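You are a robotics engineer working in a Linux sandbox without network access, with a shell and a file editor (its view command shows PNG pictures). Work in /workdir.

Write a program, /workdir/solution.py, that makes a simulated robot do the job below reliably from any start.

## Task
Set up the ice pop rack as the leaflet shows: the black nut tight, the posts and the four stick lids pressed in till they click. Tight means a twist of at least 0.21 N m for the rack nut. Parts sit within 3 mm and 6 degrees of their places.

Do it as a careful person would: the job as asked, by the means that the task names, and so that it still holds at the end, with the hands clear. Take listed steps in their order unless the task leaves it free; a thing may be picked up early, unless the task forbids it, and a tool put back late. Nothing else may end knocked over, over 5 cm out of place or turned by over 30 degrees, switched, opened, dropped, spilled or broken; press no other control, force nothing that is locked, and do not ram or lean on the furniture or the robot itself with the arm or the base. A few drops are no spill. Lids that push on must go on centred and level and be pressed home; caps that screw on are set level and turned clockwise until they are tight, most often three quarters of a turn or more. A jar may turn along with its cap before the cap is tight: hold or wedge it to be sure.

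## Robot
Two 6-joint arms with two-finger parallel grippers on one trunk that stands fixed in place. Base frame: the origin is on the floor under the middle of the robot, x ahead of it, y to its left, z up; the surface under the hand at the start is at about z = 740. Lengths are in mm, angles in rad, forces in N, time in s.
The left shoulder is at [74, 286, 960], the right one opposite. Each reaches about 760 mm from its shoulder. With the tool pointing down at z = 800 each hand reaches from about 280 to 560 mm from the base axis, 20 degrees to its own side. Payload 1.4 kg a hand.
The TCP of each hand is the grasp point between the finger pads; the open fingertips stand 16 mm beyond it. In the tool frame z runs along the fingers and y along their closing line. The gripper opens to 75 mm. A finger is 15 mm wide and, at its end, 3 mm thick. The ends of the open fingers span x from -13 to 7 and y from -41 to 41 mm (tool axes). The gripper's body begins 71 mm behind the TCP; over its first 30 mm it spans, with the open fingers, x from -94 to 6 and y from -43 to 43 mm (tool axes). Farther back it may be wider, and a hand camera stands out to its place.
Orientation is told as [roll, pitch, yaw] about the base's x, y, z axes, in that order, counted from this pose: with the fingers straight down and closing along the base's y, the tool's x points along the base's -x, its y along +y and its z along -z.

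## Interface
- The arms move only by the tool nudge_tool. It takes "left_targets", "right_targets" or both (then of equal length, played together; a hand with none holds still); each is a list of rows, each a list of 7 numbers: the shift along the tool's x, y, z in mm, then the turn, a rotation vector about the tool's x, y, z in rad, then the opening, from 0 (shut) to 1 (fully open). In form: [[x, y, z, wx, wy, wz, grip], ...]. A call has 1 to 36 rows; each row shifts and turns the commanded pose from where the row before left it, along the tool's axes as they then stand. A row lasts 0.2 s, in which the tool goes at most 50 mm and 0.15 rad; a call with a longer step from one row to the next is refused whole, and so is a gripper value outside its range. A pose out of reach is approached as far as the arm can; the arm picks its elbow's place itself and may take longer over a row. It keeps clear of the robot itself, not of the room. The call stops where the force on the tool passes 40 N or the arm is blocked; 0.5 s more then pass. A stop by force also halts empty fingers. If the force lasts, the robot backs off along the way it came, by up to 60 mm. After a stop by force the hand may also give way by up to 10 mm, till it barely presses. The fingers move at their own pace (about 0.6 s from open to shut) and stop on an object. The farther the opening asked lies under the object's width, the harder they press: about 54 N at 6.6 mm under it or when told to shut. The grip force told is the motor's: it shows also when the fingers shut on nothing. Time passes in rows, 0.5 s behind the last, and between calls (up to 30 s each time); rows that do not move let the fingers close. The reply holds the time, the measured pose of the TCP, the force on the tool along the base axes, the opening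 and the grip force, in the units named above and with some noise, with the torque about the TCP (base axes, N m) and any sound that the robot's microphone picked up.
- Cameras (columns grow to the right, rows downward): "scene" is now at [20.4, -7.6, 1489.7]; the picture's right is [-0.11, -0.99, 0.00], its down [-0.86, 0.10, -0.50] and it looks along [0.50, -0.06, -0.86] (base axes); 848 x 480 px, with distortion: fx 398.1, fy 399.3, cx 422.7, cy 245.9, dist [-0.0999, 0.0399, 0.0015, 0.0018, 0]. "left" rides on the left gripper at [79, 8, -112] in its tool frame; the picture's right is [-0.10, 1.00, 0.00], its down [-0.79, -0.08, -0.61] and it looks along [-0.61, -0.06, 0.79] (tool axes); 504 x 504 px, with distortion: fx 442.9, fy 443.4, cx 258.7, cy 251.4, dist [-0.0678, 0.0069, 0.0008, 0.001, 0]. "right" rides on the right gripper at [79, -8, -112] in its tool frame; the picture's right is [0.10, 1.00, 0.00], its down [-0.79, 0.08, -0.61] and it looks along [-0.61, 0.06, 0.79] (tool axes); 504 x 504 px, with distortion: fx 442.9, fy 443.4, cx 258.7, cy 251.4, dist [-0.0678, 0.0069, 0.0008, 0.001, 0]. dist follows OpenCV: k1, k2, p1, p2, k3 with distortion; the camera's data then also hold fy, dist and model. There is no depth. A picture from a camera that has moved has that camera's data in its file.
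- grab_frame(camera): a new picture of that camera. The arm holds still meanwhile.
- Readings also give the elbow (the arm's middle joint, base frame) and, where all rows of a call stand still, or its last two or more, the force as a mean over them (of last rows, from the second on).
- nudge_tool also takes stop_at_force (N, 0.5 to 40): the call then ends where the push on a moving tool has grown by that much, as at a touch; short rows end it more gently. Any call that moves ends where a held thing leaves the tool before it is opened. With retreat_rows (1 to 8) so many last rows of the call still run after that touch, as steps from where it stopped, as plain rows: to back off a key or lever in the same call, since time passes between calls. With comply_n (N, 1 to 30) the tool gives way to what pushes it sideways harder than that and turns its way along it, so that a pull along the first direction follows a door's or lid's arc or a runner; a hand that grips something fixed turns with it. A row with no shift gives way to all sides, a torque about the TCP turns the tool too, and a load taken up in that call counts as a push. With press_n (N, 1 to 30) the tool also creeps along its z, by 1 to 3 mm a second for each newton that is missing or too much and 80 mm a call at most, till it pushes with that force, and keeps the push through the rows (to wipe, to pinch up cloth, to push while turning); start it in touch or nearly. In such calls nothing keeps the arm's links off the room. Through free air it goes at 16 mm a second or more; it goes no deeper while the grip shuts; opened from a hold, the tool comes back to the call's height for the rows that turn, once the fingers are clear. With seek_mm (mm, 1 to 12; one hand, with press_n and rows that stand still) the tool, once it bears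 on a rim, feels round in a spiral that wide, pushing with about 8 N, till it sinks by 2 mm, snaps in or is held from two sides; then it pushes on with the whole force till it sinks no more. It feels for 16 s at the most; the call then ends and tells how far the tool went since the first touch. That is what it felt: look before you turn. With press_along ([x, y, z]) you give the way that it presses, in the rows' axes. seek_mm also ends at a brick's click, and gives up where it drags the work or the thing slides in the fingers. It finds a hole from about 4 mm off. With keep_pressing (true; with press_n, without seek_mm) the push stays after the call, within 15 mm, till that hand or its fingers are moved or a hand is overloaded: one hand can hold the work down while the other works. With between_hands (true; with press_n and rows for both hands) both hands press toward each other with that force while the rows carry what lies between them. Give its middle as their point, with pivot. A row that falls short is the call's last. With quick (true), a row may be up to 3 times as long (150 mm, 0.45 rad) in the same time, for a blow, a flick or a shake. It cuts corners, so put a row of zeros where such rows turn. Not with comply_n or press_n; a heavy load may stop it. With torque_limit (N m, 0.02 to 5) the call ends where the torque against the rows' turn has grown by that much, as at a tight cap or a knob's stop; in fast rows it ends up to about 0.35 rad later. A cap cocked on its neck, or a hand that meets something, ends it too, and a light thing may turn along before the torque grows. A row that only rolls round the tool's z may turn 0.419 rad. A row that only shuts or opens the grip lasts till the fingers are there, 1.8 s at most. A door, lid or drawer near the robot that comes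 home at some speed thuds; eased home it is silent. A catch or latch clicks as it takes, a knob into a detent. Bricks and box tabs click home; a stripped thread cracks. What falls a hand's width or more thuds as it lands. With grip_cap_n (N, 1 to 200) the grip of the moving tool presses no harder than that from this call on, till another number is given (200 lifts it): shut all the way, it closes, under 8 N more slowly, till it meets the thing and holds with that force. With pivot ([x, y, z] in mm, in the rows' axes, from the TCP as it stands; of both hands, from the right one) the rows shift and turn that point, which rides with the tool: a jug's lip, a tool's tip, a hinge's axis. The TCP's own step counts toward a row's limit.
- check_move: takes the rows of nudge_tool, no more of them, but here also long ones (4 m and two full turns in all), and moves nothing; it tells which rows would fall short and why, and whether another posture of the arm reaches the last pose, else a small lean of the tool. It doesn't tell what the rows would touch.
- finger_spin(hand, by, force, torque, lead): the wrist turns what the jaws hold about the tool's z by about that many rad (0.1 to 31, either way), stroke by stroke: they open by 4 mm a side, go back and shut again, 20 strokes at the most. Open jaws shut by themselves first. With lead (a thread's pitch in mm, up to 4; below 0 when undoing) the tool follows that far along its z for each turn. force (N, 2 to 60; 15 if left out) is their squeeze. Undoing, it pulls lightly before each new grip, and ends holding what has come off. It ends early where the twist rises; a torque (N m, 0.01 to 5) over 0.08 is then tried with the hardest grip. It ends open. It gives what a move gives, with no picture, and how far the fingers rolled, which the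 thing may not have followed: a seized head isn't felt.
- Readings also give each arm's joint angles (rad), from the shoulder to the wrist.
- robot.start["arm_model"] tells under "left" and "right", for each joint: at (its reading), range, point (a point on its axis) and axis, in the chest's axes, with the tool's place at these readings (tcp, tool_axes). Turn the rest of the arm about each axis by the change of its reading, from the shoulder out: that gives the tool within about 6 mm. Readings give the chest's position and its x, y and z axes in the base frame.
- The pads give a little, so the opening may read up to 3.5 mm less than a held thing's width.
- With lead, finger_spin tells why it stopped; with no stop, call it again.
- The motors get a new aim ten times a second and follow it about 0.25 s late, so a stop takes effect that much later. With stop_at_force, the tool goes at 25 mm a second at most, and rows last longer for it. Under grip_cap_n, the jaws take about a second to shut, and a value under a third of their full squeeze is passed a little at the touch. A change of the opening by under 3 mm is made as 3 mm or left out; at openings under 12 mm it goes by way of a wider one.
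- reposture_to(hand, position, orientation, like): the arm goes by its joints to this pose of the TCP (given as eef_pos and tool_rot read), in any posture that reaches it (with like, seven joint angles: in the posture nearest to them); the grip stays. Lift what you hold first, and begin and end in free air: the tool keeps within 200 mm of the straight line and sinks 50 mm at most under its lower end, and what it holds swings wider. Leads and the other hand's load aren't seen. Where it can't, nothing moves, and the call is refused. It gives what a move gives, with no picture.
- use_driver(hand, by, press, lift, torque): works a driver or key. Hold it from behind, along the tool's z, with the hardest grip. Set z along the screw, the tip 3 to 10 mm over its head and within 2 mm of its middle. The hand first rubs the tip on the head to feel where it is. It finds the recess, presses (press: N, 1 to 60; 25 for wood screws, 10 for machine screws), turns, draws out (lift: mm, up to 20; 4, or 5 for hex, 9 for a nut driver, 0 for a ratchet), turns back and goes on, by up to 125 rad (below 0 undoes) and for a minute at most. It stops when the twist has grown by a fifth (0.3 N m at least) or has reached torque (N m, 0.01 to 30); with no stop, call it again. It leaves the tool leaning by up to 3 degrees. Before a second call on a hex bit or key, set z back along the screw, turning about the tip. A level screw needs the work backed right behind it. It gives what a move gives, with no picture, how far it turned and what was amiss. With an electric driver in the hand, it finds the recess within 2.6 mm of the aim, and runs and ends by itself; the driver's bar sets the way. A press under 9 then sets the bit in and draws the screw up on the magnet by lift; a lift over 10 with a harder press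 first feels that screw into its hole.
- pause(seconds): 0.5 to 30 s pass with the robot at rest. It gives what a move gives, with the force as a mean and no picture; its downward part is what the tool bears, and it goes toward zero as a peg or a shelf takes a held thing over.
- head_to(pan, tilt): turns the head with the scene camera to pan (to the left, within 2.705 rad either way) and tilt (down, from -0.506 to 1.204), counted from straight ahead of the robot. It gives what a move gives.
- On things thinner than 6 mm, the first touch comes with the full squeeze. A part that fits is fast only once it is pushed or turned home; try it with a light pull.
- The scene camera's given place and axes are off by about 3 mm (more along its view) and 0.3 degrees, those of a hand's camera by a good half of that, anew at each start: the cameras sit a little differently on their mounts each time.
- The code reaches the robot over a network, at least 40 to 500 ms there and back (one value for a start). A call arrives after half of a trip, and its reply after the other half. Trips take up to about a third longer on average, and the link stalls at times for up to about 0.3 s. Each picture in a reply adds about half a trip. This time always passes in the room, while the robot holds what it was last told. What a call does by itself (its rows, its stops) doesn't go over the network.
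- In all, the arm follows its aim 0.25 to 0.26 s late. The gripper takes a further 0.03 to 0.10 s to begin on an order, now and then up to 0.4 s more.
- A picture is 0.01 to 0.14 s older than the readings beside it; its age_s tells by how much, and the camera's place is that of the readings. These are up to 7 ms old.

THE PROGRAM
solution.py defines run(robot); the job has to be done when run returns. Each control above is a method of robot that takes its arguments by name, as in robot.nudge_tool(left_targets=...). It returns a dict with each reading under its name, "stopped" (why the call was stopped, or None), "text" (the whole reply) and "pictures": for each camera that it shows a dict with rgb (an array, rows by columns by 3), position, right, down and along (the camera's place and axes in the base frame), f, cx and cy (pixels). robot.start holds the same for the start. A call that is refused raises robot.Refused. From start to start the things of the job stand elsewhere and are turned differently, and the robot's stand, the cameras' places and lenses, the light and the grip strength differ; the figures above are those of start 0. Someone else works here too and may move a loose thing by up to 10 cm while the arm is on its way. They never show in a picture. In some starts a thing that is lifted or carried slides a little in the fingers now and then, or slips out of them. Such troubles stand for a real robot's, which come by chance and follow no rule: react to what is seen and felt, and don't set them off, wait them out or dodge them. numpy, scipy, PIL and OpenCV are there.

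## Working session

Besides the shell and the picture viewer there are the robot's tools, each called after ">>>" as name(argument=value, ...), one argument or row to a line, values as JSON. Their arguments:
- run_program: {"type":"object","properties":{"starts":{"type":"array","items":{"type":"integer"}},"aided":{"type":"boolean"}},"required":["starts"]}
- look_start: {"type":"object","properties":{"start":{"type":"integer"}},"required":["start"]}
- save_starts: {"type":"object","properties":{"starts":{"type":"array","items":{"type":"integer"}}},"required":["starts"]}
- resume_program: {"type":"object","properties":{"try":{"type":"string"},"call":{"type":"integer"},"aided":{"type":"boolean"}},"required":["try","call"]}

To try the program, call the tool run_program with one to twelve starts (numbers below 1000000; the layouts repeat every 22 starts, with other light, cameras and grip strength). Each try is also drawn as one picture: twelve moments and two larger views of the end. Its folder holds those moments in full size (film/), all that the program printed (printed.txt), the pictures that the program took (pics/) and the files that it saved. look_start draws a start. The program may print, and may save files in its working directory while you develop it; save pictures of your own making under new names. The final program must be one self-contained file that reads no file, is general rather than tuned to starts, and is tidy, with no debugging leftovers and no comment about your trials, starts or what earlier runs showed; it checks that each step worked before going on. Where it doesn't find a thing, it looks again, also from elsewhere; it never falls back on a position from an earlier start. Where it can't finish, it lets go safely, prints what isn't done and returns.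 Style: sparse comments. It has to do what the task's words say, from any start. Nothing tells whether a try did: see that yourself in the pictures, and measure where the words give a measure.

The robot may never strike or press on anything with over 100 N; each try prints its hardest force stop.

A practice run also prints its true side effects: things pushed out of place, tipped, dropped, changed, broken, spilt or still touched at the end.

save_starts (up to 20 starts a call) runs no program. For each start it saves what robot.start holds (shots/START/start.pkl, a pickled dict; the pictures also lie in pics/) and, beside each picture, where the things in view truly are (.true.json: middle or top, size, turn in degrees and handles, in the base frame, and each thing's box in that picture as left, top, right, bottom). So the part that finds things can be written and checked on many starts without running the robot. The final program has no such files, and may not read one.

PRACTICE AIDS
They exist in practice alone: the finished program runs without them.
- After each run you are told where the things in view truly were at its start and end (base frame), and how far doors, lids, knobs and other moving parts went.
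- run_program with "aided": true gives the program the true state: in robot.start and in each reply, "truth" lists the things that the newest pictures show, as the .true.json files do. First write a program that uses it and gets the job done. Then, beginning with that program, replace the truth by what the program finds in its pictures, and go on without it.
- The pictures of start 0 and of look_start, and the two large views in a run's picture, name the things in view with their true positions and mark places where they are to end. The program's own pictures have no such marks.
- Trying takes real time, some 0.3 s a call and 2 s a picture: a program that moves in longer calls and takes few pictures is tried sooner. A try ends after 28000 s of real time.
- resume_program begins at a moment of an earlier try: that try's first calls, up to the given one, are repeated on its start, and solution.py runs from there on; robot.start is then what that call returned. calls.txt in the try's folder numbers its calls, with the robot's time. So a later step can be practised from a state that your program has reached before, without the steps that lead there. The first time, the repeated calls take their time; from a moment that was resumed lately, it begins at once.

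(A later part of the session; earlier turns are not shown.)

```bash
cd /workdir; cat src/f_world.py
```

```text
# ---------------------------------------------------------------- the world

FIT_FLOOR = np.r_[0.3, 0.3, 0.3, rad([0.25, 0.25, 0.15])]
ON_TABLE = np.r_[60, 60, 0.3, rad([0.1, 0.1, 15])]
STANDING = np.r_[12, 12, 4, rad([0.3, 0.3, 15])]
LYING = np.r_[12, 12, 4, rad([7, 7, 12])]
ROUGHLY = np.r_[4, 4, 3, rad([2, 2, 2])]
SHIFTED = np.r_[1, 1, 1, rad([1.2, 1.2, 1.2])]
GRIPPED = np.r_[2, 2, 2, rad([3, 3, 3])]
BUMPED = np.r_[0.7, 0.7, 0, rad([0, 0, 0.3])]
SLIPPED = np.r_[6, 6, 6, rad([7, 7, 7])]
SHOVED = np.r_[45, 45, 0.3, rad([0.1, 0.1, 10])]
GOOD, FAIR, FAINT = 0.62, 0.5, 0.35


class Thing:
    """A thing with its pose: in the base frame, or in the tool's frame while an arm holds it."""

    def __init__(self, kind, pose, slot):
        self.kind, self.shape, self.tint = kind, SHAPES[kind], TINTS.get(kind, "solid")
        self.pose, self.slot, self.holder = pose, slot, None

    def place(self):
        return self.holder.tool() @ self.pose if self.holder else self.pose

    def middle(self):
        return apply(self.place(), self.shape.middle)

    def grounded(self):
        """The pose, raised if it would sink into the table."""
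        return shift(z=max(TABLE - apply(self.pose, self.shape.corners)[:, Z].min(), 0)) @ self.pose


class World:
    """The arms' errors and the things' poses, estimated together by one Kalman filter."""

    def __init__(self, robot):
        self.robot, self.rng = robot, np.random.default_rng(0)
        self.arms = [Arm(robot, name) for name in ("left", "right")]
        self.covariance = np.diag(np.tile(ERROR_SPREAD, 2) ** 2)
        self.things, self.seated, self.lost = [], [], {}
        self.scenery = blind_heights()

    def all(self, kind):
        return [thing for thing in self.things if thing.kind == kind]

    @property
    def rack(self):
        return self.all("base")[0]

    def seat(self, kind, x):
        return self.rack.pose @ shift(x, 0, SEATS[kind].z)

    def open_seats(self, kind):
        return [x for x in SEATS[kind].xs if (kind, x) not in self.seated]

    def short_of(self, kind):
        return len(self.all(kind)) < (len(self.open_seats(kind)) if kind in SEATS else 1)

    def holders(self, kind):
        """Where a part can stand off the rack: the host, the pose on it, and how deep it sits."""
        if kind == "plate":
            return [(rest, shift(z=REST), 5) for rest in self.all("plate rest")]
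        if kind == "post":
            return [(board, shift(*at, 9.4), 10) for board in self.all("mold board") for at in HOLDERS]
        return [(board, shift(*at, 64.8) @ spin(Z, turn), 51) for board in self.all("lid board")
                for at in TUBES for turn in headings(kind, np.eye(4), 12) if "lid" in kind]

    def standing(self, kind):
        """The hosts and poses of a part that stands in a holder or, when its turn has come, loose in a seat."""
        places = [(host, host.pose @ local) for host, local, _ in self.holders(kind)]
        if kind == next(filter(self.open_seats, SEATS)):
            places += [(self.rack, self.seat(kind, x) @ shift(z=SEATS[kind].drop / 2)) for x in self.open_seats(kind)]
        return places

    def sits(self, thing, x):
        miss = offset(thing.shape, self.seat(thing.kind, x), thing.pose)
        return norm(miss[:3]) < 3 and lean(thing.pose) < rad(5)

    def join(self, thing, x):
        """Makes a seated part a piece of the rack."""
        self.seated.append((thing.kind, x))
        self.forget(thing)
        self.rack.shape = rack_shape(self.seated)

    def add(self, kind, pose, spread, parent=None):
        taken = {thing.slot[0] for thing in self.things}
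        first = min(set(range(2 * len(ERROR_MEAN), len(self.covariance) + 1, 6)) - taken)
        thing = Thing(kind, pose, first + np.arange(6))
        self.covariance = np.pad(self.covariance, (0, max(first + 6 - len(self.covariance), 0)))
        self.things.append(thing)
        self.reset(thing, pose, spread, parent)
        return thing

    def forget(self, thing):
        self.things.remove(thing)
        if thing.holder:
            thing.holder.held = None

    def lose(self, thing):
        self.lost[thing.kind] = thing.middle()
        self.forget(thing)

    def attach(self, arm, thing, grasp):
        """Puts a part into the hand; the jaws have centred it and turned it into line."""
        off = untwist(shift(*-PAD) @ inv(arm.tool()) @ thing.pose @ grasp @ shift(*PAD))
        thing.holder, arm.held, arm.held_width = arm, thing, arm.width
        self.reset(thing, about(PAD, twist(off * [1, 0, 1, 0, 1, 0])) @ inv(grasp), GRIPPED)

    def detach(self, arm, pose, host):
        thing = arm.held
        thing.holder, arm.held, thing.shape = None, None, SHAPES[thing.kind]
        self.reset(thing, pose, ROUGHLY if host is self.rack else SLIPPED * 0.7, host)

    def reset(self, thing, pose, spread, parent=None):
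        """Starts the estimate of a thing afresh, tied to a parent if it has one."""
        thing.pose = pose
        link = np.eye(len(self.covariance))
        link[thing.slot] = 0
        if parent:
            link[thing.slot, parent.slot] = 1
            link[np.ix_(thing.slot[:3], parent.slot[3:])] = np.cross(np.eye(3), thing.middle() - parent.middle()).T
        self.covariance = link @ self.covariance @ link.T
        self.loosen(thing, spread)

    def loosen(self, thing, spread):
        self.covariance[thing.slot, thing.slot] += np.square(spread)

    def attend(self, view):
        """Moves the local part of the arm's error to the posture of a view."""
        arm = view.arm
        kept, slot = arm.nearness(view.q), arm.slot[LOCAL]
        arm.error[LOCAL] *= kept
        arm.anchor = view.q
        self.covariance[slot] *= kept
        self.covariance[:, slot] *= kept
        self.covariance[slot, slot] += (1 - kept**2) * ERROR_SPREAD[LOCAL] ** 2
        view.refresh()

    def link(self, view, thing):
        """How the filter's state nudges a thing against the camera."""
        rows, arm = np.zeros((6, len(self.covariance))), view.arm
        camera = arm.sensitivity(view.q, thing.middle())
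        if thing.holder:
            rows[:, arm.slot[LENS]] = -camera[:, LENS]
            rows[:, thing.slot] = np.kron(np.eye(2), arm.tool()[:3, :3])
        else:
            rows[:, arm.slot], rows[:, thing.slot] = -camera, np.eye(6)
        return rows

    def doubt(self, view, thing):
        rows = self.link(view, thing)
        return rows @ self.covariance @ rows.T + np.diag(FIT_FLOOR**2)

    def in_front(self, view, shape, pose, but=None):
        """The things that may hide some of a shape from the camera."""
        sight = apply(pose, shape.middle) - view.eye
        near = []
        for other in self.things:
            to_other = other.middle() - view.eye
            apart_by = np.arccos(np.clip(unit(sight) @ unit(to_other), -1, 1))
            if other is not but and apart_by < 1.1 * (shape.radius / norm(sight) + other.shape.radius / norm(to_other)):
                near.append((other.shape, other.place()))
        return near

    def fit(self, view, thing, spread=0.0):
        others = self.in_front(view, thing.shape, thing.place(), thing)
        covariance = self.doubt(view, thing) + np.eye(6) * np.square(spread)
        return view.locate(thing.shape, thing.tint, thing.place(), covariance, others, self.rng)

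    def update(self, view, thing, fit):
        """Takes a fit into the filter; False if it is too far from what was expected."""
        seen = view.into @ fit.pose
        information = np.linalg.solve(np.eye(6) + fit.information * FIT_FLOOR**2, fit.information)
        total = np.zeros(len(self.covariance))
        for attempt in range(4):
            rows, miss = self.link(view, thing), offset(thing.shape, thing.place(), view.camera @ seen)
            weight = np.linalg.solve(np.eye(6) + information @ rows @ self.covariance @ rows.T, information)
            if attempt == 0 and miss @ weight @ miss > 40:
                return False
            gain = self.covariance @ rows.T @ weight
            step = gain @ (miss + rows @ total) - total
            total += step
            for arm in self.arms:
                arm.error += step[arm.slot]
            for other in self.things:
                other.pose = nudged(other.shape, other.pose, step[other.slot])
            view.refresh()
            if norm((rows @ step) / FIT_FLOOR) < 8:
                break
        self.covariance -= gain @ rows @ self.covariance
        self.covariance = (self.covariance + self.covariance.T) / 2
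        view.used[thing] = fit.score
        return True

    def digest(self, views, things):
        """Uses every clear sighting of the things in the views."""
        for view in views:
            self.attend(view)
            for thing in things:
                if thing not in view.used:
                    fit = self.fit(view, thing)
                    if fit.score > FAIR and fit.share > 0.3:
                        self.update(view, thing, fit)

    def find_flat(self, kind, views):
        """Finds the base, the plate or a board by its footprint."""
        maps = []
        for view in views:
            self.attend(view)
            maps.append(view.ground())
        if kind == "base":
            leads = [(match, pose, view) for view, ground in zip(views, maps) for match, pose in footprints(kind, ground)]
        else:
            known = self.footprint([thing for thing in self.things if thing.tint == "solid"], 0)
            ground = np.sum(maps, 0) / (np.abs(maps).sum(0) + np.float32(0.1)) * ~known
            leads = [(match, pose, view) for match, pose in footprints(kind, ground) for view in self.facing(views, kind, pose)]
        best = (0.0, None, None, None)
        for _, pose, view in sorted(leads, key=lambda lead: -lead[0])[:5]:
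            for turn in (0, np.pi)[:1 + (kind == "mold board")]:
                thing = self.add(kind, pose @ spin(Z, turn), ON_TABLE * [0.15, 0.15, 1, 1, 1, 0.2])
                self.attend(view)
                fit = self.fit(view, thing)
                self.forget(thing)
                if fit.score > (GOOD if kind == "base" else FAIR) and fit.share > 0.45 and fit.score + 0.3 * fit.share > best[0]:
                    best = (fit.score + 0.3 * fit.share, thing.pose, view, view.into @ fit.pose, fit)
        if not best[0]:
            return None
        _, pose, view, seen, fit = best
        thing = self.add(kind, pose, ON_TABLE)
        self.attend(view)
        self.update(view, thing, fit._replace(pose=view.camera @ seen))
        self.digest(views, [thing])
        return thing

    def footprint(self, things, pixels):
        heights = np.zeros(GRID, np.float32)
        for thing in things:
            heights = stamp(heights, thing.shape, thing.pose)
        return grow(heights[::2, ::2] > 0, pixels)

    def facing(self, views, kind, pose, count=2):
        shares = [view.outline(SHAPES[kind], pose, [], 80)[1] for view in views]
        return [views[k] for k in np.argsort(shares)[::-1][:count]]

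    def covered(self, view, kind):
        """Where known things show in the colour of a kind."""
        mask = np.zeros_like(view.clear)
        for thing in self.things:
            if kind in (thing.kind, "post"):
                mask |= view.silhouette(thing.shape, thing.place())
        for x in set(SEATS[kind].xs) - set(self.open_seats(kind)):
            mask |= view.silhouette(SHAPES[kind], self.seat(kind, x))
        return grow(mask, 3)

    def find_parts(self, kind, views, tumbled, floor):
        """Finds parts of a kind as patches of their colour that nothing known accounts for."""
        tint, tried = TINTS[kind], set()
        while True:
            blobs, known = [], {}
            for view in views:
                self.attend(view)
                known[view] = self.covered(view, kind)
                blobs += [blob for blob in view.blobs(kind, view.tints[tint] & ~known[view])
                          if self.on_table(blob.point) and (view, *blob.centre) not in tried]
            for view, centre, _, _ in sorted(blobs, key=lambda blob: -blob.merit):
                tried.add((view, *centre))
                self.attend(view)
                guesses = view.guesses(kind, centre, view.tints[tint], view.clear & ~known[view], tumbled, floor)
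                guesses += [pose for _, pose in self.standing(kind) if lookup(view.silhouette(SHAPES[kind], pose), centre)]
                pose = self.identify(kind, view, guesses, views)
                if pose is not None:
                    thing = self.add(kind, *settled(kind, pose))
                    self.digest([view, *views], [thing])
                    break
            else:
                return

    def identify(self, kind, view, guesses, views):
        """The guess that fits the view well and the other views best, if there is one."""
        def refined(view, pose, spread):
            others = self.in_front(view, SHAPES[kind], pose)
            return view.refine(SHAPES[kind], TINTS[kind], pose, pose, np.diag(spread**2), others, 7)

        best = (GOOD, None)
        for guess in guesses:
            fit = refined(view, guess, settled(kind, guess)[1])
            if fit.score > FAIR and fit.share > 0.42:
                rest = self.facing([other for other in views if other is not view], kind, fit.pose)
                fits = [fit] + [refined(other, fit.pose, ROUGHLY) for other in rest]
                score = np.average([fit.score for fit in fits], weights=[fit.share**2 for fit in fits])
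                best = max(best, (score + 0.03 * (guess[Z, Z] > 0.9), fit.pose), key=lambda item: item[0])
        return best[1]

    def look(self, arm):
        """Takes a picture and brings everything in it up to date."""
        view = View(arm, arm.picture())
        self.attend(view)
        if arm.held:
            arm.held.shape = held_shape(arm.held.kind, round(arm.width * 5) / 5)
            self.loosen(arm.held, SHIFTED * [1, 1, 1, *[50 / max(arm.held.shape.radius, 50)] * 3])
        doubtful = []
        for thing in sorted(self.things, key=lambda thing: -thing.shape.radius):
            if thing.kind != "plate rest" and thing.holder in (None, arm):
                fit = self.fit(view, thing)
                if fit.share > 0.15 and not (fit.score > FAIR and self.update(view, thing, fit)):
                    doubtful.append((thing, fit))
        for thing, fit in doubtful:
            if fit.share > 0.3 and not self.regain(view, thing, fit) and self.missing(view, thing, fit):
                if thing.holder:
                    raise Setback(f"the {thing.kind} has turned in the hand")
                self.lose(thing)
        return view

    def confirm(self, view, thing):
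        """Finds a part afresh if a close view does not bear it out."""
        if thing in self.things and thing.kind in TINTS and thing.kind != "post" and view.used.get(thing, 0) < GOOD:
            self.lose(thing)
        if thing not in self.things and thing.kind in TINTS:
            self.find(thing.kind, [view])

    def regain(self, view, thing, old):
        """Looks for a thing somewhat away from where it was."""
        for spread in (SLIPPED,) if thing.holder or thing.kind in TINTS else (SLIPPED, SHOVED):
            if not thing.holder and lean(thing.pose) < 0.02:
                spread = np.minimum(spread, ON_TABLE)
            fit = self.fit(view, thing, spread)
            if fit.score > max(GOOD, old.score - 0.03) and fit.share > 0.3:
                self.loosen(thing, spread)
                return self.update(view, thing, fit)
        return False

    def missing(self, view, thing, fit):
        """Whether the picture shows that a thing is not where it was."""
        if thing.kind == "post" and fit.share > 0.6 and fit.score < 0.2:
            return True
        pose = thing.place()
        points = apply(pose, thing.shape.balls[:, :3])
        for other, at in self.in_front(view, thing.shape, pose, thing):
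            points = points[~other.hides(apply(inv(at), points), apply(inv(at), view.eye))]
        uv = view.pixels(points)
        uv = uv[lookup(grow(view.silhouette(thing.shape, pose), -2) & view.clear, uv)]
        return len(uv) > 8 and lookup(view.tints[thing.tint], uv).mean() < 0.45 and thing.kind != "base"

    def find_posts(self, views):
        """Finds the posts that stand in holders or sockets, grey on grey."""
        for host, pose in self.standing("post"):
            if self.short_of("post") and all(apart(pose, post.pose)[0] > 20 for post in self.all("post")):
                post, scores = self.add("post", pose, SHIFTED * 0.6, host), [0.0]
                for view in self.facing(views, "post", pose, 4):
                    self.attend(view)
                    fit = self.fit(view, post)
                    scores.append(fit.score * (fit.share > 0.5))
                if max(scores) < (FAIR if host is self.rack else FAINT):
                    self.forget(post)

    def find(self, kind, views):
        if kind == "post":
            self.find_posts(views)
        if kind in TINTS:
            for tumbled, floor in ((False, 3), (True, 5), (True, 95)):
                if self.short_of(kind):
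                    self.find_parts(kind, views, tumbled, TABLE + floor)
        elif self.short_of(kind):
            thing = self.find_flat(kind, views)
            if thing and kind == "plate" and not self.all("plate rest"):
                self.add("plate rest", thing.pose @ shift(z=-REST), np.zeros(6), thing)

    def map_scenery(self, views):
        """Takes what stands behind the rack, and was never seen as bare table, as a steep wall."""
        bare = self.footprint(self.things, 3)
        for view in views:
            self.attend(view)
            bare |= view.ground() < 0
        unknown = grow(grow(~bare, -6), 6) & (CELLS[::2, ::2, X] > self.rack.middle()[X] + 120)
        rows = np.arange(len(unknown))[:, None]
        behind_foot = (rows - np.maximum.accumulate(rows * ~unknown)) * 2 * CELL
        heights = np.minimum(TABLE + 30 * unknown + 4 * behind_foot, 1020)
        self.scenery = np.maximum(robot_heights(), np.float32(np.kron(heights, np.ones((2, 2)))))

    def space(self, without=(), rack=None, least=0.0):
        """The obstacles, if need be with another shape for the rack or a least height all over the table."""
        heights = np.maximum(self.scenery, np.float32(least))
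        for thing in self.things:
            if not thing.holder and thing not in without:
                heights = stamp(heights, rack if rack and thing.kind == "base" else thing.shape, thing.pose)
        return Space(heights)

    def in_the_way(self, shape, pose, but, margin=4.0):
        """The loose parts that touch a shape, or lie over it."""
        raised = inv(shift(z=np.arange(0.0, 90, 6)) @ pose)
        return [thing for thing in self.things if thing.kind in SEATS and thing is not but and not thing.holder
                and norm(thing.middle() - apply(pose, shape.middle)) < shape.radius + thing.shape.radius + 90
                and shape.clearance(carry(raised @ thing.pose, thing.shape.balls)).min() < margin]

    def neighbours(self, thing):
        """The loose parts near a part, nearest first."""
        distances = {other: norm(other.middle() - thing.middle()) for other in self.things if other.kind in TINTS}
        return [other for other in sorted(distances, key=distances.get) if 0 < distances[other] < 130]

    def on_table(self, point):
        rack = self.rack.middle()
        return -230 < point[X] - rack[X] < 330 and abs(point[Y] - rack[Y]) < 700


def settled(kind, pose):
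    """A pose and its spread; what nearly stands on end does so exactly."""
    if abs(pose[Z, Z]) < np.cos(rad(14)):
        return pose, LYING
    upright = align(pose[:3, Z], [0, 0, np.sign(pose[Z, Z])])
    return about(apply(pose, SHAPES[kind].middle), upright) @ pose, STANDING
```

```bash
cd /workdir; cat src/g_plan.py
```

```text
# ---------------------------------------------------------------- planning

APPROACH, HOVER = 60.0, 10.0

# Where the jaws may close on a part: turn of the closing line, width, height on the part's axis,
# how far the fingertips reach past that, and a cost.
ALONG, ACROSS = 0.0, np.pi / 2
GRIPS = {
    "post": [(ALONG, 17.6, height, 8, 0) for height in (48, 60, 70)] + [(ALONG, 17.6, height, 4, 1) for height in (25, 60)],
    "nut": [(ALONG, 29, 15, 8, 0), (ALONG, 29, 16, 4, 1)],
    "round mold": [(ALONG, 40, 83, 8, 0), (ALONG, 40, 84, 4, 1.5), (ALONG, 30.3, 50, 6, 1), (ALONG, 27, 20, 6, 1.5)],
    "flat mold": [(ALONG, 47.4, 83, 8, 0), (ACROSS, 30, 83, 8, 0), (ALONG, 47.4, 84, 4, 1.5), (ACROSS, 30, 84, 4, 1.5),
                  (ALONG, 37.6, 50, 5, 1), (ACROSS, 20.5, 50, 8, 1), (ALONG, 35.3, 20, 4, 1.5), (ACROSS, 17.8, 20, 8, 1.5)],
    "round lid": [(ALONG, 14, height, 5, 0) for height in (24, 32, 41)]
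    + [(ALONG, 6.2, -22, 8, 1), (ALONG, 6.2, -36, 4, 2)],
    "flat lid": [(ACROSS, 8, height, 5, 0) for height in (24, 32, 41)] + [(ALONG, 17.8, height, 5, 0.7) for height in (24, 32, 41)]
    + [(ALONG, 10, -22, 8, 1), (ALONG, 10, -36, 4, 2), (ACROSS, 3, -24, 8, 2)],
}
# Crooked ways of coming at a part, which the closing jaws then turn into line.
SKEWS = about(PAD, twist(np.transpose(lattice([0], [0], [0], [0, -0.42, 0.42], [0], [0, -0.42, 0.42]))))

Grasps = namedtuple("Grasps", "poses widths costs")


class Berth(namedtuple("Berth", "host local gates stall cost")):
    """A pose in which a part may be let go: on a host thing, or on the table."""

    @property
    def pose(self):
        return self.host.pose @ self.local if self.host else self.local

    @property
    def hover(self):
        return self.gates[0] + HOVER

    def holds(self, thing):
        """Whether the part is in this berth, if only loosely."""
        x, y, z = apply(inv(self.pose), thing.middle()) - thing.shape.middle
        return np.hypot(x, y) < 9 and z < self.gates[0] - 2 and lean(inv(self.pose) @ thing.place()) < rad(20)


def seat_berth(rack, kind, x, cost=0.0):
    seat = SEATS[kind]
    return Berth(rack, shift(x, 0, seat.z + seat.drop), seat.gates, seat.stall, cost)


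FINISHED = rack_shape([(kind, x) for kind, seat in SEATS.items() for x in seat.xs])


def symmetries(kind):
    count = 24 if is_round(kind) else 2
    return spin(Z, np.arange(count) * 2 * np.pi / count)


def pinch(turn, height, pitch, past):
    """The tool's pose in a part's frame when the fingertips reach so far past a point on the part's axis."""
    return spin(Z, turn) @ shift(z=height) @ spin(Y, pitch) @ DOWN @ shift(z=past - FINGER[0, 0])


def plate_grasps():
    """Through its holes, at its end, or across its width."""
    lengthwise, crosswise = (-ACROSS, ACROSS), (0, np.pi)
    for x, width, turns, past, cost in ((80, 23, lengthwise, 5, 0), (135.3, 41.5, lengthwise, 5, 1.5),
                                        (40, 56, crosswise, 5, 2), (120, 56, crosswise, 5, 3), (80, 23, lengthwise, 0, 4)):
        for turn in turns:
            for pitch in 0.145 * np.arange(-6, 7):
                costs = np.r_[cost + abs(abs(pitch) - 0.4), np.full(len(SKEWS) - 1, np.inf)]
                yield shift(x=x) @ pinch(turn, 2.5, pitch, past or 1.5 - 8 * abs(np.sin(pitch))), width, costs


def part_grasps(kind):
    shape = SHAPES[kind]
    for turn, width, height, past, cost in GRIPS[kind]:
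        others = np.array([not b.z0 < height < b.z1 for b in shape.blocks if not b.hole])
        jaws = [carry(shift(z=-np.arange(0.0, 50, 12)), hand_balls(width + play)).reshape(-1, 4) for play in (14, 26)]
        for pitch in rad(np.arange(-150, 151, 10)):
            pose = pinch(turn, height, pitch, past)
            closed = shape.clearance(carry(pose, hand_balls(width)))[others]
            if closed.min() > 0.8 and shape.clearance(carry(pose, jaws[0])).min() > 2:
                crooked = np.where(shape.clearance(carry(pose @ SKEWS[1:], jaws[1])).min(-1) > 2, 14, np.inf)
                yield pose, width, cost + 0.5 * min(pitch**2, 3) + np.r_[0, crooked]


@cache
def grasps(kind):
    """The ways to hold a part, each in all its symmetric forms and with a cost for each skew."""
    poses, widths, costs = map(np.array, zip(*(plate_grasps() if kind == "plate" else part_grasps(kind))))
    return Grasps(symmetries(kind) @ poses[:, None], widths, costs)


def leverage(kind, grasp):
    """The cost of pressing a part home with the soft wrist standing off its axis."""
    return (kind in CLICKING) * (norm(apply(grasp, WRIST - [0, 0, WRIST_DROP])[..., :2], axis=-1) / 70) ** 2


def rate(arm, space, tools, width, lift, play=7.0, reserve=1):
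    """What it costs to come to these tool poses with the jaws play mm wider than width, and to lift from them.

    With reserve, some room is kept for a part that will not lie in the hand quite as planned.
    """
    costs = np.full(len(tools), np.inf)
    lifts = shift(z=lift + np.zeros(len(tools)))
    q = arm.rough_joints(np.array([tools, tools @ shift(z=-APPROACH), lifts @ tools]))
    room = slack(q).min(0)
    hands = (np.vstack([hand_balls(width + play) - [0, 0, back, 0] for back in (0, 12, 32)]),
             hand_balls(OPEN) + [0, 0, 0, 3], hand_balls(width))
    usable = np.nonzero(room > 0.035 * (1 + reserve))[0]
    for k in np.array_split(usable, len(usable) // 400 + 1) if len(usable) else ():
        balls = np.concatenate([arm.balls(joints[k], hand) for joints, hand in zip(q, hands)], 1)
        for margin, cost in ((1.5 * reserve - 1, 2.5), (3, 0.6), (6, 0.0)):
            free = space.gap(balls, margin) > min(margin, 3)
            k, balls = k[free], balls[free]
            costs[k] = cost + 5 * np.maximum(0.3 - room[k], 0)
    return costs


def free_spots(world, space, radius):
    x, y = lattice(np.arange(max(world.rack.middle()[X] - 130, 250), world.rack.middle()[X] + 220, 45),
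                   world.rack.middle()[Y] + np.arange(-600, 601, 45))
    points = np.c_[x, y, np.full(len(x), TABLE)]
    disc = np.vstack([np.c_[ring(r), np.full((RING, 2), (21, 20))] for r in np.arange(radius - 20, 0, -35)] + [[0, 0, 21, 20]])
    return points[space.gap(carry(shift(*points.T), disc), 5) > 0]


class Plan:
    """The cheapest way to take a part to a berth, regrasping it on the way if need be."""

    def __init__(self, world, thing, taboo, finished=False):
        self.world, self.thing, self.taboo = world, thing, taboo
        self.space, self.grasps = world.space([thing], FINISHED if finished else None), grasps(thing.kind)
        start, lift = thing.grounded()[None], np.array([self.lift()])
        self.picks = np.array([self.table(start, lift, 0.65, skew)[0] for skew in range(len(SKEWS))])
        self.cost = np.inf

    def solve(self, goal, spare=(), aside=False):
        """With aside, the part is only to be put out of the way, where it can be fetched later."""
        self.berths = [goal]
        if np.isinf(self.picks.min()):
            return self
        tables = self.berth_tables([goal]) + leverage(self.thing.kind, self.grasps.poses[:, 0])
        if aside:
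            self.space = self.world.space([self.thing], FINISHED)
        for more, enough in ((lambda: list(spare), 6), (self.stands, 12), (self.beds, 0)):
            berths = more()
            self.berths += berths
            tables = np.concatenate([tables, self.berth_tables(berths)])
            costs = np.array([berth.cost for berth in self.berths])
            self.to_go = np.r_[0, np.full(len(costs) - 1, np.inf)]
            for _ in range(4):
                holding = (tables + self.to_go[:, None, None]).min(0)
                self.to_go[1:] = ((tables + holding).min((1, 2)) + costs)[1:]
            if aside:
                on_rack = [berth.host is goal.host for berth in self.berths]
                self.to_go = np.where(on_rack, np.inf, np.minimum(self.to_go, costs + 20) / 2)
            total = self.picks + (tables + self.to_go[:, None, None]).min(0)[..., None]
            self.cost = total.min()
            if self.cost < enough:
                break
        k, a, c, s = np.unravel_index(total.argmin(), total.shape)
        self.arm, self.grasp, self.width = self.world.arms[a], self.grasps.poses[c, s], self.grasps.widths[c]
        self.skew = int(k)
        return self

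    def tool(self):
        return self.thing.grounded() @ self.grasp @ SKEWS[self.skew]

    def lift(self):
        """How far the part has to rise to come free."""
        if "lid" in self.thing.kind and lean(self.thing.pose) < 0.5:
            return 57 + HOVER
        return 76 + HOVER if self.thing.middle()[Z] > TABLE + 56 and "mold" in self.thing.kind else 25.0

    def table(self, poses, lifts, slant, skew=0):
        """Costs by pose, arm, grasp and symmetric form; slant limits how far the closing line dips."""
        forms, own = self.grasps.poses @ SKEWS[skew], self.grasps.costs[:, skew] / 2
        dips = np.einsum("nk,cskj->ncsj", np.float32(poses[:, Z, :3]), np.float32(forms[..., :3, Y:3]))
        fair = (np.abs(dips[..., 0]) < slant) & (dips[..., 1] < 0.2) & np.isfinite(own)[:, None]
        costs = np.full((len(poses), 2, *fair.shape[1:]), np.inf, np.float32)
        for a, arm in enumerate(self.world.arms):
            near = norm(poses[:, :3, 3] - shoulder(arm.side), axis=1) < 850
            for width in set(self.grasps.widths):
                n, c, s = np.nonzero(fair & near[:, None, None] & (self.grasps.widths == width)[:, None])
                if len(n):
                    costs[n, a, c, s] = (self.rate(arm, poses[n] @ forms[c, s], width + 12 * (skew > 0), lifts[n])
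                                         + own[c] + 2 * np.abs(dips[n, c, s, 0]))
        return costs

    def rate(self, arm, tools, width, lift, reserve=1):
        costs = rate(arm, self.space, tools, width, lift, reserve=reserve)
        for failed_arm, failed in self.taboo:
            distance, angle = apart(failed, tools)
            costs += (failed_arm is arm) * 2.5 * np.exp(-(distance / 30) ** 2 - (angle / 0.3) ** 2)
        return costs

    def berth_tables(self, berths):
        poses = np.array([berth.pose for berth in berths]).reshape(-1, 4, 4)
        return self.table(poses, np.array([berth.hover + 8 for berth in berths]), 0.1).min(-1)

    def table_berths(self, wanted, turns, radius, cost):
        kind, spots, berths = self.thing.kind, free_spots(self.world, self.space, radius), []
        for rest in filter(wanted, rests(kind)):
            rest = shift(*apply(rest, self.thing.shape.middle) * [-1, -1, 0]) @ rest
            berths += [Berth(None, shift(*spot) @ spin(Z, turn) @ rest, (5,), 7, cost + lean(rest) * is_round(kind))
                       for spot in spots[::len(spots) // 30 + 1] for turn in headings(kind, rest, turns)]
        return berths

    def stands(self):
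        """Berths that leave the part upright."""
        kind, world = self.thing.kind, self.world
        if kind in ("nut", "round mold", "flat mold"):
            return self.table_berths(lambda rest: rest[Z, Z] > 0.99, 8, 45, 3)
        berths = [Berth(host, local, (depth,), 4, 3.5) for host, local, depth in world.holders(kind)]
        return [berth for berth in berths if not world.in_the_way(self.thing.shape, berth.pose, self.thing)]

    def beds(self):
        """Berths that leave the part lying."""
        kind = self.thing.kind
        if kind == "plate":
            return []
        steady = min((rest for rest in rests(kind) if abs(rest[Z, Z]) < 0.9), key=lambda rest: -lean(rest) - abs(rest[Z, X]))
        return self.table_berths(lambda rest: np.allclose(rest, steady), 12, 62, 4.5)

    def berth_for(self):
        """The best berth for the part as the arm really holds it, turned to suit; and whether it is the goal."""
        thing, forms = self.thing, symmetries(self.thing.kind)
        usable = np.nonzero(np.isfinite(self.to_go))[0]
        tools = np.array([self.berths[k].pose for k in usable])[:, None] @ forms @ inv(thing.pose)
        lifts = np.repeat([self.berths[k].hover for k in usable], len(forms))
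        costs = self.rate(self.arm, tools.reshape(-1, 4, 4), self.width, lifts, 0).reshape(len(usable), -1)
        costs += np.where(np.abs(tools[..., Z, Y]) < 0.3, 0.2 * norm(self.arm.rough_joints(tools) - self.arm.q, axis=-1), np.inf)
        costs += np.where(usable, self.to_go[usable], leverage(thing.kind, inv(thing.pose)))[:, None]
        if np.isinf(costs.min()):
            raise Setback(f"there is no place for the {thing.kind} as it is held")
        k, s = np.unravel_index(costs.argmin(), costs.shape)
        berth = self.berths[usable[k]]
        return berth._replace(local=berth.local @ forms[s]), usable[k] == 0
```

```bash
cd /workdir; cat src/h_job.py
```

```text
# ---------------------------------------------------------------- the job

BOARDS = ("base", "mold board", "lid board", "plate")
WHOLE_TABLE = np.transpose(lattice(np.arange(200.0, 760, 40), np.arange(-660.0, 640, 40), [TABLE + 10]))
TOUCH, HARDEST = 10, 35
NUT_LEAD, NUT_TWIST, NUT_STEP = 1.25, 0.42, 0.035


def vantages(arm, space, rng):
    """Random free postures in which the camera looks down, and the camera's poses."""
    q = rng.uniform([-0.9, -0.5, 0.6, -0.6, 0.5, -1.9], [1.1, 1.1, 2.5, 1.45, 2.64, 1.9], (5000, 6))
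    eyes = arm.frames(q)[:, 6] @ arm.eye()
    keep = (eyes[:, Z, :3] @ [0, -0.15, 1] < -0.65) & (eyes[:, Z, 3] > 900)
    keep[keep] = space.gap(arm.balls(q[keep], hand_balls(OPEN)), 25) > 25
    return q[keep], eyes[keep]


def sight(arm, eyes, points, space):
    """How well each camera pose shows each point, from 0 to 1."""
    local = apply(inv(eyes), points)
    seen = lookup(clear_pixels(arm, OPEN, 22), project(arm.lens, local))
    e, p = np.nonzero(seen)
    seen[e, p] = space.in_sight(points[p], eyes[e, :3, 3])
    distance = norm(local, axis=-1)
    steepness = (eyes[:, None, Z, 3] - points[:, Z]) / distance
    return seen * np.minimum(330 / distance, 1) * np.clip(2.5 * steepness - 1, 0, 1)


def pecks(kind):
    """Small offsets at which a part feels for an opening."""
    k = np.arange(10)
    radius, turn = 1.2 * np.sqrt(k), rad(0.45 if kind == "plate" else 1.5) * ((k + 1) // 2) * (-1) ** k
    return shift(radius * np.cos(2.4 * k), radius * np.sin(2.4 * k)) @ spin(Z, turn * (not is_round(kind)))


class Job:
    def __init__(self, robot):
        self.world = World(robot)
        self.taboo, self.searches = [], {}

    # ------------------------------------------------------------ moving

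    def drive(self, arm, q):
        if not arm.held:
            arm.opening = OPEN
        route = self.world.space().route(arm, q, arm.hand(), self.world.rng)
        if route is None:
            raise Setback(f"the {arm.name} arm finds no free way")
        if not arm.travel(route):
            raise Setback(f"the {arm.name} arm was stopped: {arm.stopped}")

    def park(self, but=None):
        for arm in self.world.arms:
            if arm is not but and norm(arm.q - PARKED) > 0.3:
                self.drive(arm, PARKED)

    def go(self, arm, q):
        self.park(arm)
        self.drive(arm, q)

    def withdraw(self, arm):
        """Backs the hand out along its fingers, or lifts what it holds."""
        tool = arm.tool()
        goals = (shift(z=np.arange(90.0, 0, -10)) @ tool if arm.held else tool @ shift(z=np.arange(-APPROACH, 0, 10)))
        for goal in goals[slack(arm.rough_joints(goals)) > 0.04][:1]:
            arm.slide(goal, 15)

    # ------------------------------------------------------------ finding

    def scan(self, points, count):
        """Takes the pictures that show the points best."""
        world = self.world
        points = points[np.hypot(points[:, X] - 60, np.abs(points[:, Y]) - 300) < 690]
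        free = world.space(least=TABLE + 115)
        scene = world.space() if world.things else Space(robot_heights())
        pools = [vantages(arm, free, world.rng) for arm in world.arms]
        shown = [sight(arm, eyes, points, scene) for arm, (_, eyes) in zip(world.arms, pools)]
        middle = (np.abs(points[:, X] - 440) < 130) & (np.abs(points[:, Y] + 50) < 230)
        need, chosen, views = np.ones(len(points)), ([], []), []
        for k in range(count):
            gains = [s @ need for s in shown]
            if k < 2 and not world.things:
                gains = [s @ (need * middle) * (k == a) for a, s in enumerate(shown)]
            a = np.argmax([gain.max() for gain in gains])
            chosen[a].append(pools[a][0][gains[a].argmax()])
            need *= 1 - np.minimum(1.2 * shown[a][gains[a].argmax()], 0.85)
        for arm, postures in zip(world.arms, chosen):
            while postures:
                self.go(arm, postures.pop(0))
                views.append(world.look(arm))
                postures.sort(key=lambda q: norm(q - arm.q))
        return views

    def survey(self):
        """Looks all over the table and finds the loose parts afresh."""
        world, views = self.world, []
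        for count in (12, 8, 8):
            views += self.scan(WHOLE_TABLE, count)
            world.find("base", views)
            if world.things:
                break
        else:
            raise Setback("the base was not found")
        for kind in BOARDS[1:]:
            world.find(kind, views)
        world.digest(views, [thing for thing in world.things if thing.kind in BOARDS])
        world.things = [thing for thing in world.things if thing.kind not in TINTS]
        for kind in TINTS:
            world.find(kind, views)
        world.map_scenery(views)

    def search(self, kind, rounds):
        """Looks for missing things of a kind, first near where one was lost and then all over the table."""
        world = self.world
        while world.short_of(kind) and self.searches.get(kind, 0) < rounds:
            done = self.searches[kind] = self.searches.get(kind, 0) + 1
            points, count = WHOLE_TABLE, 10
            if kind in world.lost and done < 3:
                points, count = points[norm((points - world.lost[kind])[:, :2], axis=1) < 140 * done], 2 * done
            world.find(kind, self.scan(points, count))
        if not world.short_of(kind):
            self.searches[kind] = 0

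    # ------------------------------------------------------------ handling

    def inspect(self, arm):
        """Looks at the part in the hand and at what lies around."""
        if not arm.holding():
            raise Setback(f"the {arm.held.kind} has slipped")
        self.world.look(arm)

    def pick(self, plan):
        world, arm, thing, planned = self.world, plan.arm, plan.thing, plan.tool()
        self.taboo.append((arm, planned))
        self.go(arm, arm.joints(planned @ shift(z=-APPROACH)))
        world.confirm(world.look(arm), thing)
        distance, angle = apart(planned, plan.tool())
        if thing not in world.things or distance > 8 or angle > rad(10):
            self.taboo.pop()
            raise Setback(f"the {thing.kind} lies otherwise than expected")
        tool, space, width = plan.tool(), world.space([thing]), plan.width + 12 * (plan.skew > 0)
        gaps = [space.gap(arm.balls(arm.rough_joints(tool), hand_balls(width + play)), 0) for play in (7, 18)]
        if gaps[0] < -2:
            raise Setback(f"something stands too close to the {thing.kind}")
        opening = max(width + (14 if gaps[1] > min(gaps[0] - 1, 2) else 7), 12)
        arm.grip(opening)
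        arm.reach(tool @ shift(z=-APPROACH), 10, 3.5)
        arm.reach(tool @ shift(z=-20), 10, 1.8)
        arm.slide(tool, 5, stop_at_force=TOUCH)
        if apart(arm.tool(), tool)[0] > 4:
            raise Setback(f"the fingers do not get round the {thing.kind}")
        arm.grip(0)
        if arm.shut() or not -5 < arm.width - plan.width < 3:
            arm.grip(opening)
            world.lose(thing)
            raise Setback(f"the fingers missed the {thing.kind}")
        self.taboo.pop()
        lift = HOVER if plan.berths[0].holds(thing) else plan.lift()
        world.attach(arm, thing, plan.grasp)
        arm.slide(shift(z=lift) @ arm.tool(), 12)
        self.inspect(arm)

    def put(self, plan):
        """Takes the held part to its next berth; True if that has seated it."""
        arm, thing = plan.arm, plan.thing
        berth, final = plan.berth_for()
        self.taboo.append((arm, berth.pose @ inv(thing.pose)))
        if not berth.holds(thing):
            if plan.berths[0].holds(thing):
                self.withdraw(arm)
            self.go(arm, arm.joints(shift(z=berth.hover) @ berth.pose @ inv(thing.pose)))
        arm.heard = ""
        self.lower(arm, berth)
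        if final and thing.kind in CLICKING:
            self.press(arm)
        self.taboo.pop()
        arm.relax()
        arm.grip(max(plan.width + 8, 12))
        sunk = SEATS[thing.kind].drop * (berth.host is self.world.rack) * (thing.kind != "nut")
        self.world.detach(arm, shift(z=-sunk) @ berth.pose, berth.host)
        self.withdraw(arm)
        return final or berth.host is self.world.rack and arm.clicked()

    def lower(self, arm, berth):
        """Feeds the held part into a berth, opening by opening."""
        thing = arm.held

        def over(height):
            return shift(z=height) @ berth.pose @ peck @ inv(thing.pose)

        def height():
            return thing.middle()[Z] - apply(berth.pose, thing.shape.middle)[Z]

        for gate in berth.gates:
            peck, last = np.eye(4), gate == berth.gates[-1]
            if height() > gate + HOVER + 15:
                arm.slide(over(gate + HOVER), 5, stop_at_force=TOUCH)
            for _ in range(3 * (height() > gate + 5)):
                self.inspect(arm)
                distance, angle = apart(arm.tool(), over(gate + HOVER))
                if distance < 6 and angle < rad(3):
                    break
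                arm.reach(over(gate + HOVER), 12, 2)
            for k, peck in enumerate(pecks(thing.kind)[:None if berth.host else 1]):
                if k in (1, 5):
                    self.inspect(arm)
                arm.reach(over(gate + 3), 8, 1.2)
                arm.slide(over(max(gate - 7, -2)), 4, stop_at_force=TOUCH)
                if last and gate > 5 and 1 < height() < gate - 2.5:
                    arm.slide(over(-1), 5, stop_at_force=TOUCH)
                if not arm.holding():
                    raise Setback(f"the {thing.kind} has slipped")
                if height() < (berth.stall if last else gate - 2.5) or arm.clicked():
                    break
                arm.relax()
            else:
                raise Setback(f"the {thing.kind} does not go in")
            if berth.host:
                self.world.loosen(berth.host, BUMPED)

    def press(self, arm):
        """Pushes straight down, harder and harder, until it clicks."""
        start = arm.tool()
        for _ in range(12):
            if arm.clicked() or arm.force[Z] > HARDEST - 3 or apart(start, arm.tool())[0] > 14:
                break
            more = np.r_[0.5 * arm.force[:2], -min(7, HARDEST - arm.force[Z])]
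            aim = solve(arm.side, arm.command) + arm.yielding(arm.q, more)
            if not arm.play(paced(straight(arm.command, chain(arm.side, aim)[6]), 6)):
                break
        arm.relax()
        if not arm.clicked():
            raise Setback(f"the {arm.held.kind} does not click")

    def set_down(self, arm):
        """Lays whatever the hand holds on a free place of the table."""
        thing, space = arm.held, self.world.space()
        turns, pitches = lattice(np.arange(12) * np.pi / 6, rad(np.arange(-80, 41, 10)))
        tools = spin(Z, turns) @ spin(Y, pitches) @ DOWN
        middles, balls = apply(tools @ thing.pose, thing.shape.middle), carry(tools, arm.hand())
        rises = 2 - (balls[..., Z] - balls[..., 3]).min(-1)
        tools = shift(-middles[:, X], -middles[:, Y], rises) @ tools
        spots = free_spots(self.world, space, thing.shape.radius + 10)
        spots = spots[np.argsort(norm(spots - thing.middle(), axis=1))[:40]]
        tools = (shift(*spots.T)[:, None] @ tools).reshape(-1, 4, 4)
        costs = rate(arm, space, tools, arm.width, 40) + np.tile(middles[:, Z] + rises, len(spots)) / 5
        if np.isfinite(costs.min(initial=np.inf)):
            self.go(arm, arm.joints(shift(z=40) @ tools[costs.argmin()]))
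            arm.slide(tools[costs.argmin()], 5, stop_at_force=TOUCH)
        self.let_go(arm)

    def let_go(self, arm):
        self.world.lose(arm.held)
        arm.grip(arm.width + 14)

    def recover(self):
        """Brings the hands back into free air, empty."""
        for arm in self.world.arms:
            if arm.held and arm.shut():
                self.let_go(arm)
            if arm.held:
                self.withdraw(arm)
                self.set_down(arm)
            if self.world.space().gap(arm.balls(arm.q, hand_balls(OPEN)), 3) < 25:
                self.withdraw(arm)

    def hop(self, plan):
        self.pick(plan)
        try:
            return self.put(plan)
        except Setback:
            if not plan.arm.holding():
                raise
            self.withdraw(plan.arm)
            self.inspect(plan.arm)
            return self.put(plan)

    # ------------------------------------------------------------ the nut

    def longest_stroke(self, nut):
        """The arm that can turn the nut farthest in one go, and its tool's poses over the nut."""
        space, turns, strokes = self.world.space([nut]), -np.arange(0, 4 * np.pi, NUT_STEP), []
        for arm in self.world.arms:
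            for pitch in rad([0, -15, -25, -35, -45, -55]):
                poses = pinch(turns, 15, pitch, 7)
                free = rate(arm, space, self.world.rack.pose @ shift(z=96) @ poses, 29, 0, 17) < 0.9
                edges = np.flatnonzero(np.diff(np.r_[0, free, 0]))
                strokes += [(min(NUT_STEP * (b - a), 3) + 1.5 * pitch, arm, poses[a:b]) for a, b in edges.reshape(-1, 2)]
        if not strokes:
            raise Setback("the nut is out of reach")
        return max(strokes, key=lambda stroke: stroke[0])[1:]

    def screw(self, nut):
        """Turns the nut down the stud stroke by stroke in a light grip, and makes it tight."""
        world, (arm, poses), seat = self.world, self.longest_stroke(nut), SEATS["nut"].z

        def tools(lower=0.0):
            return world.rack.pose @ shift(z=height - lower) @ poses

        def go_back():
            """Lets go and returns to the start of the stroke; tells how far it had come."""
            k = apart(arm.tool(), tools())[1].argmin()
            arm.grip(46)
            arm.follow(tools()[max(k - 2, 0)::-4])
            arm.reach(tools()[0], 12, 2)
            return k * NUT_STEP

        height, tight = nut.pose[Z, 3] - world.rack.pose[Z, 3], False
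        self.go(arm, arm.joints(tools()[0] @ shift(z=-APPROACH)))
        world.look(arm)
        arm.grip(46)
        arm.reach(tools()[0], 12, 2)
        for _ in range(int(60 / (NUT_STEP * len(poses))) + 6):
            arm.grip(0, 8)
            if not 24 < arm.width < 33:
                arm.grip(46)
                raise Setback("the fingers missed the nut")
            free = arm.follow(tools(1.5)[3::4], torque_limit=0.15)
            height = max(height - NUT_LEAD * go_back() / (2 * np.pi), seat)
            if height == seat or not free:
                tight = self.tighten(arm, tools(1.5))
                if tight:
                    break
                go_back()
        arm.grip(46)
        self.withdraw(arm)
        world.reset(nut, world.rack.pose @ shift(z=height), ROUGHLY, world.rack)
        if not tight:
            raise Setback("the nut does not get tight")
        return arm

    def tighten(self, arm, tools):
        """Turns the nut in short steps in a firm grip, and reads the twist after each; True once it is tight."""
        arm.grip(0)
        twists = [0.0]
        for k in range(3, len(tools), 3):
            if not arm.follow(tools[[k - 1, k]]):
                break
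            twists.append(arm.torque[Z])
            if min(twists[-2:]) > NUT_TWIST or len(twists) > 6 and np.mean(twists[-4:]) < 0.09:
                break
        return min(twists[-2:]) > NUT_TWIST

    # ------------------------------------------------------------ the leaflet's steps

    def plan(self, thing, x, aside=False):
        rack, kind = self.world.rack, thing.kind
        spare = [seat_berth(rack, kind, at, 2 if at == x else 3) for at in self.world.open_seats(kind) if kind in CLICKING]
        spare = [berth for berth in spare if not self.world.in_the_way(thing.shape, berth.pose, thing)]
        return Plan(self.world, thing, self.taboo).solve(seat_berth(rack, kind, x), spare, aside)

    def put_aside(self, things):
        """Moves the first of the parts that can be moved to a free place; True if there was one."""
        for thing in things:
            plan = self.plan(thing, SEATS[thing.kind].xs[0], True)
            if np.isfinite(plan.cost):
                self.hop(plan)
                return True
        return False

    def cramped(self):
        """The parts that can be fetched well now, but not once the rack is full."""
        near = [thing for thing in self.world.things if thing.kind in TINTS and thing.kind != "post"
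                and norm(thing.middle() - self.world.rack.middle()) < 330]
        return [thing for thing in near if Plan(self.world, thing, [], True).picks.min()
                > max(6, Plan(self.world, thing, []).picks.min() + 3)]

    def make_room(self):
        world = self.world
        for _ in range(6):
            if not self.put_aside(world.in_the_way(SHAPES["base"], world.rack.pose, None) or self.cramped()):
                break

    def choose(self, kind):
        """The next part and seat: a part that is in a seat already, else the best part for the worst seat."""
        things, seats = self.world.all(kind), self.world.open_seats(kind)
        for x in seats:
            for thing in things:
                if seat_berth(self.world.rack, kind, x).holds(thing):
                    return thing, x
        if len(things) == len(seats) == 1:
            return things[0], seats[0]
        best = {x: min((self.plan(thing, x).cost, k) for k, thing in enumerate(things)) for x in seats}
        x = max(seats, key=best.get)
        return things[best[x][1]], x

    def fetch(self, thing, x):
        """Takes a part to its seat, by as many hops as it needs."""
        world, goal = self.world, seat_berth(self.world.rack, thing.kind, x)
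        for _ in range(8):
            if thing not in world.things:
                break
            blockers = world.in_the_way(thing.shape, goal.pose, thing)
            if thing.kind == "plate":
                blockers += world.in_the_way(thing.shape, thing.pose, thing)
            if self.put_aside(blockers):
                continue
            plan = self.plan(thing, x)
            if np.isfinite(plan.cost):
                if self.hop(plan):
                    return plan.arm
            elif not self.put_aside(world.neighbours(thing)):
                break
        raise Setback(f"the {thing.kind} cannot be brought to its place")

    def install(self, kind):
        world = self.world
        for other in (*BOARDS[1:], *TINTS):
            self.search(other, 5 if other == kind else 2)
        if not world.all(kind):
            raise Setback(f"a {kind} was not found")
        thing, x = self.choose(kind)
        if kind in CLICKING:
            self.fetch(thing, x)
            x = min(world.open_seats(kind), key=lambda at: apart(world.seat(kind, at), thing.pose)[0])
        elif kind == "nut":
            if not seat_berth(world.rack, kind, x).holds(thing):
                self.fetch(thing, x)
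            self.check(self.screw(thing), thing, x)
        elif not world.sits(thing, x):
            self.check(self.fetch(thing, x), thing, x)
        world.join(thing, x)

    def check(self, arm, thing, x):
        """Makes sure by sight that a part sits in its seat."""
        world = self.world
        if thing not in world.look(arm).used and thing in world.things:
            self.scan(apply(thing.pose, thing.shape.balls[:, :3]), 2)
        if thing not in world.things or not world.sits(thing, x):
            raise Setback(f"the {thing.kind} does not sit right")

    def persist(self, step, *args):
        """Tries a step again after each setback, and now and then looks at everything afresh."""
        for attempt in range(1, 13):
            try:
                self.recover()
                if attempt % 4 == 0 and step == self.install:
                    self.survey()
                return step(*args)
            except Setback as setback:
                reason = setback
        raise reason

    def work(self):
        self.persist(self.survey)
        self.persist(self.make_room)
        for kind, seat in SEATS.items():
            for _ in seat.xs:
                self.persist(self.install, kind)


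def run(robot):
    job = Job(robot)
    try:
        job.work()
    except Setback as reason:
        undone = [kind for kind in SEATS for _ in job.world.open_seats(kind)]
        print(f"Not done: {', '.join(undone)} ({reason}).")
    try:
        job.persist(job.park)
    except Setback as reason:
        print(f"The arms are not parked ({reason}).")
```

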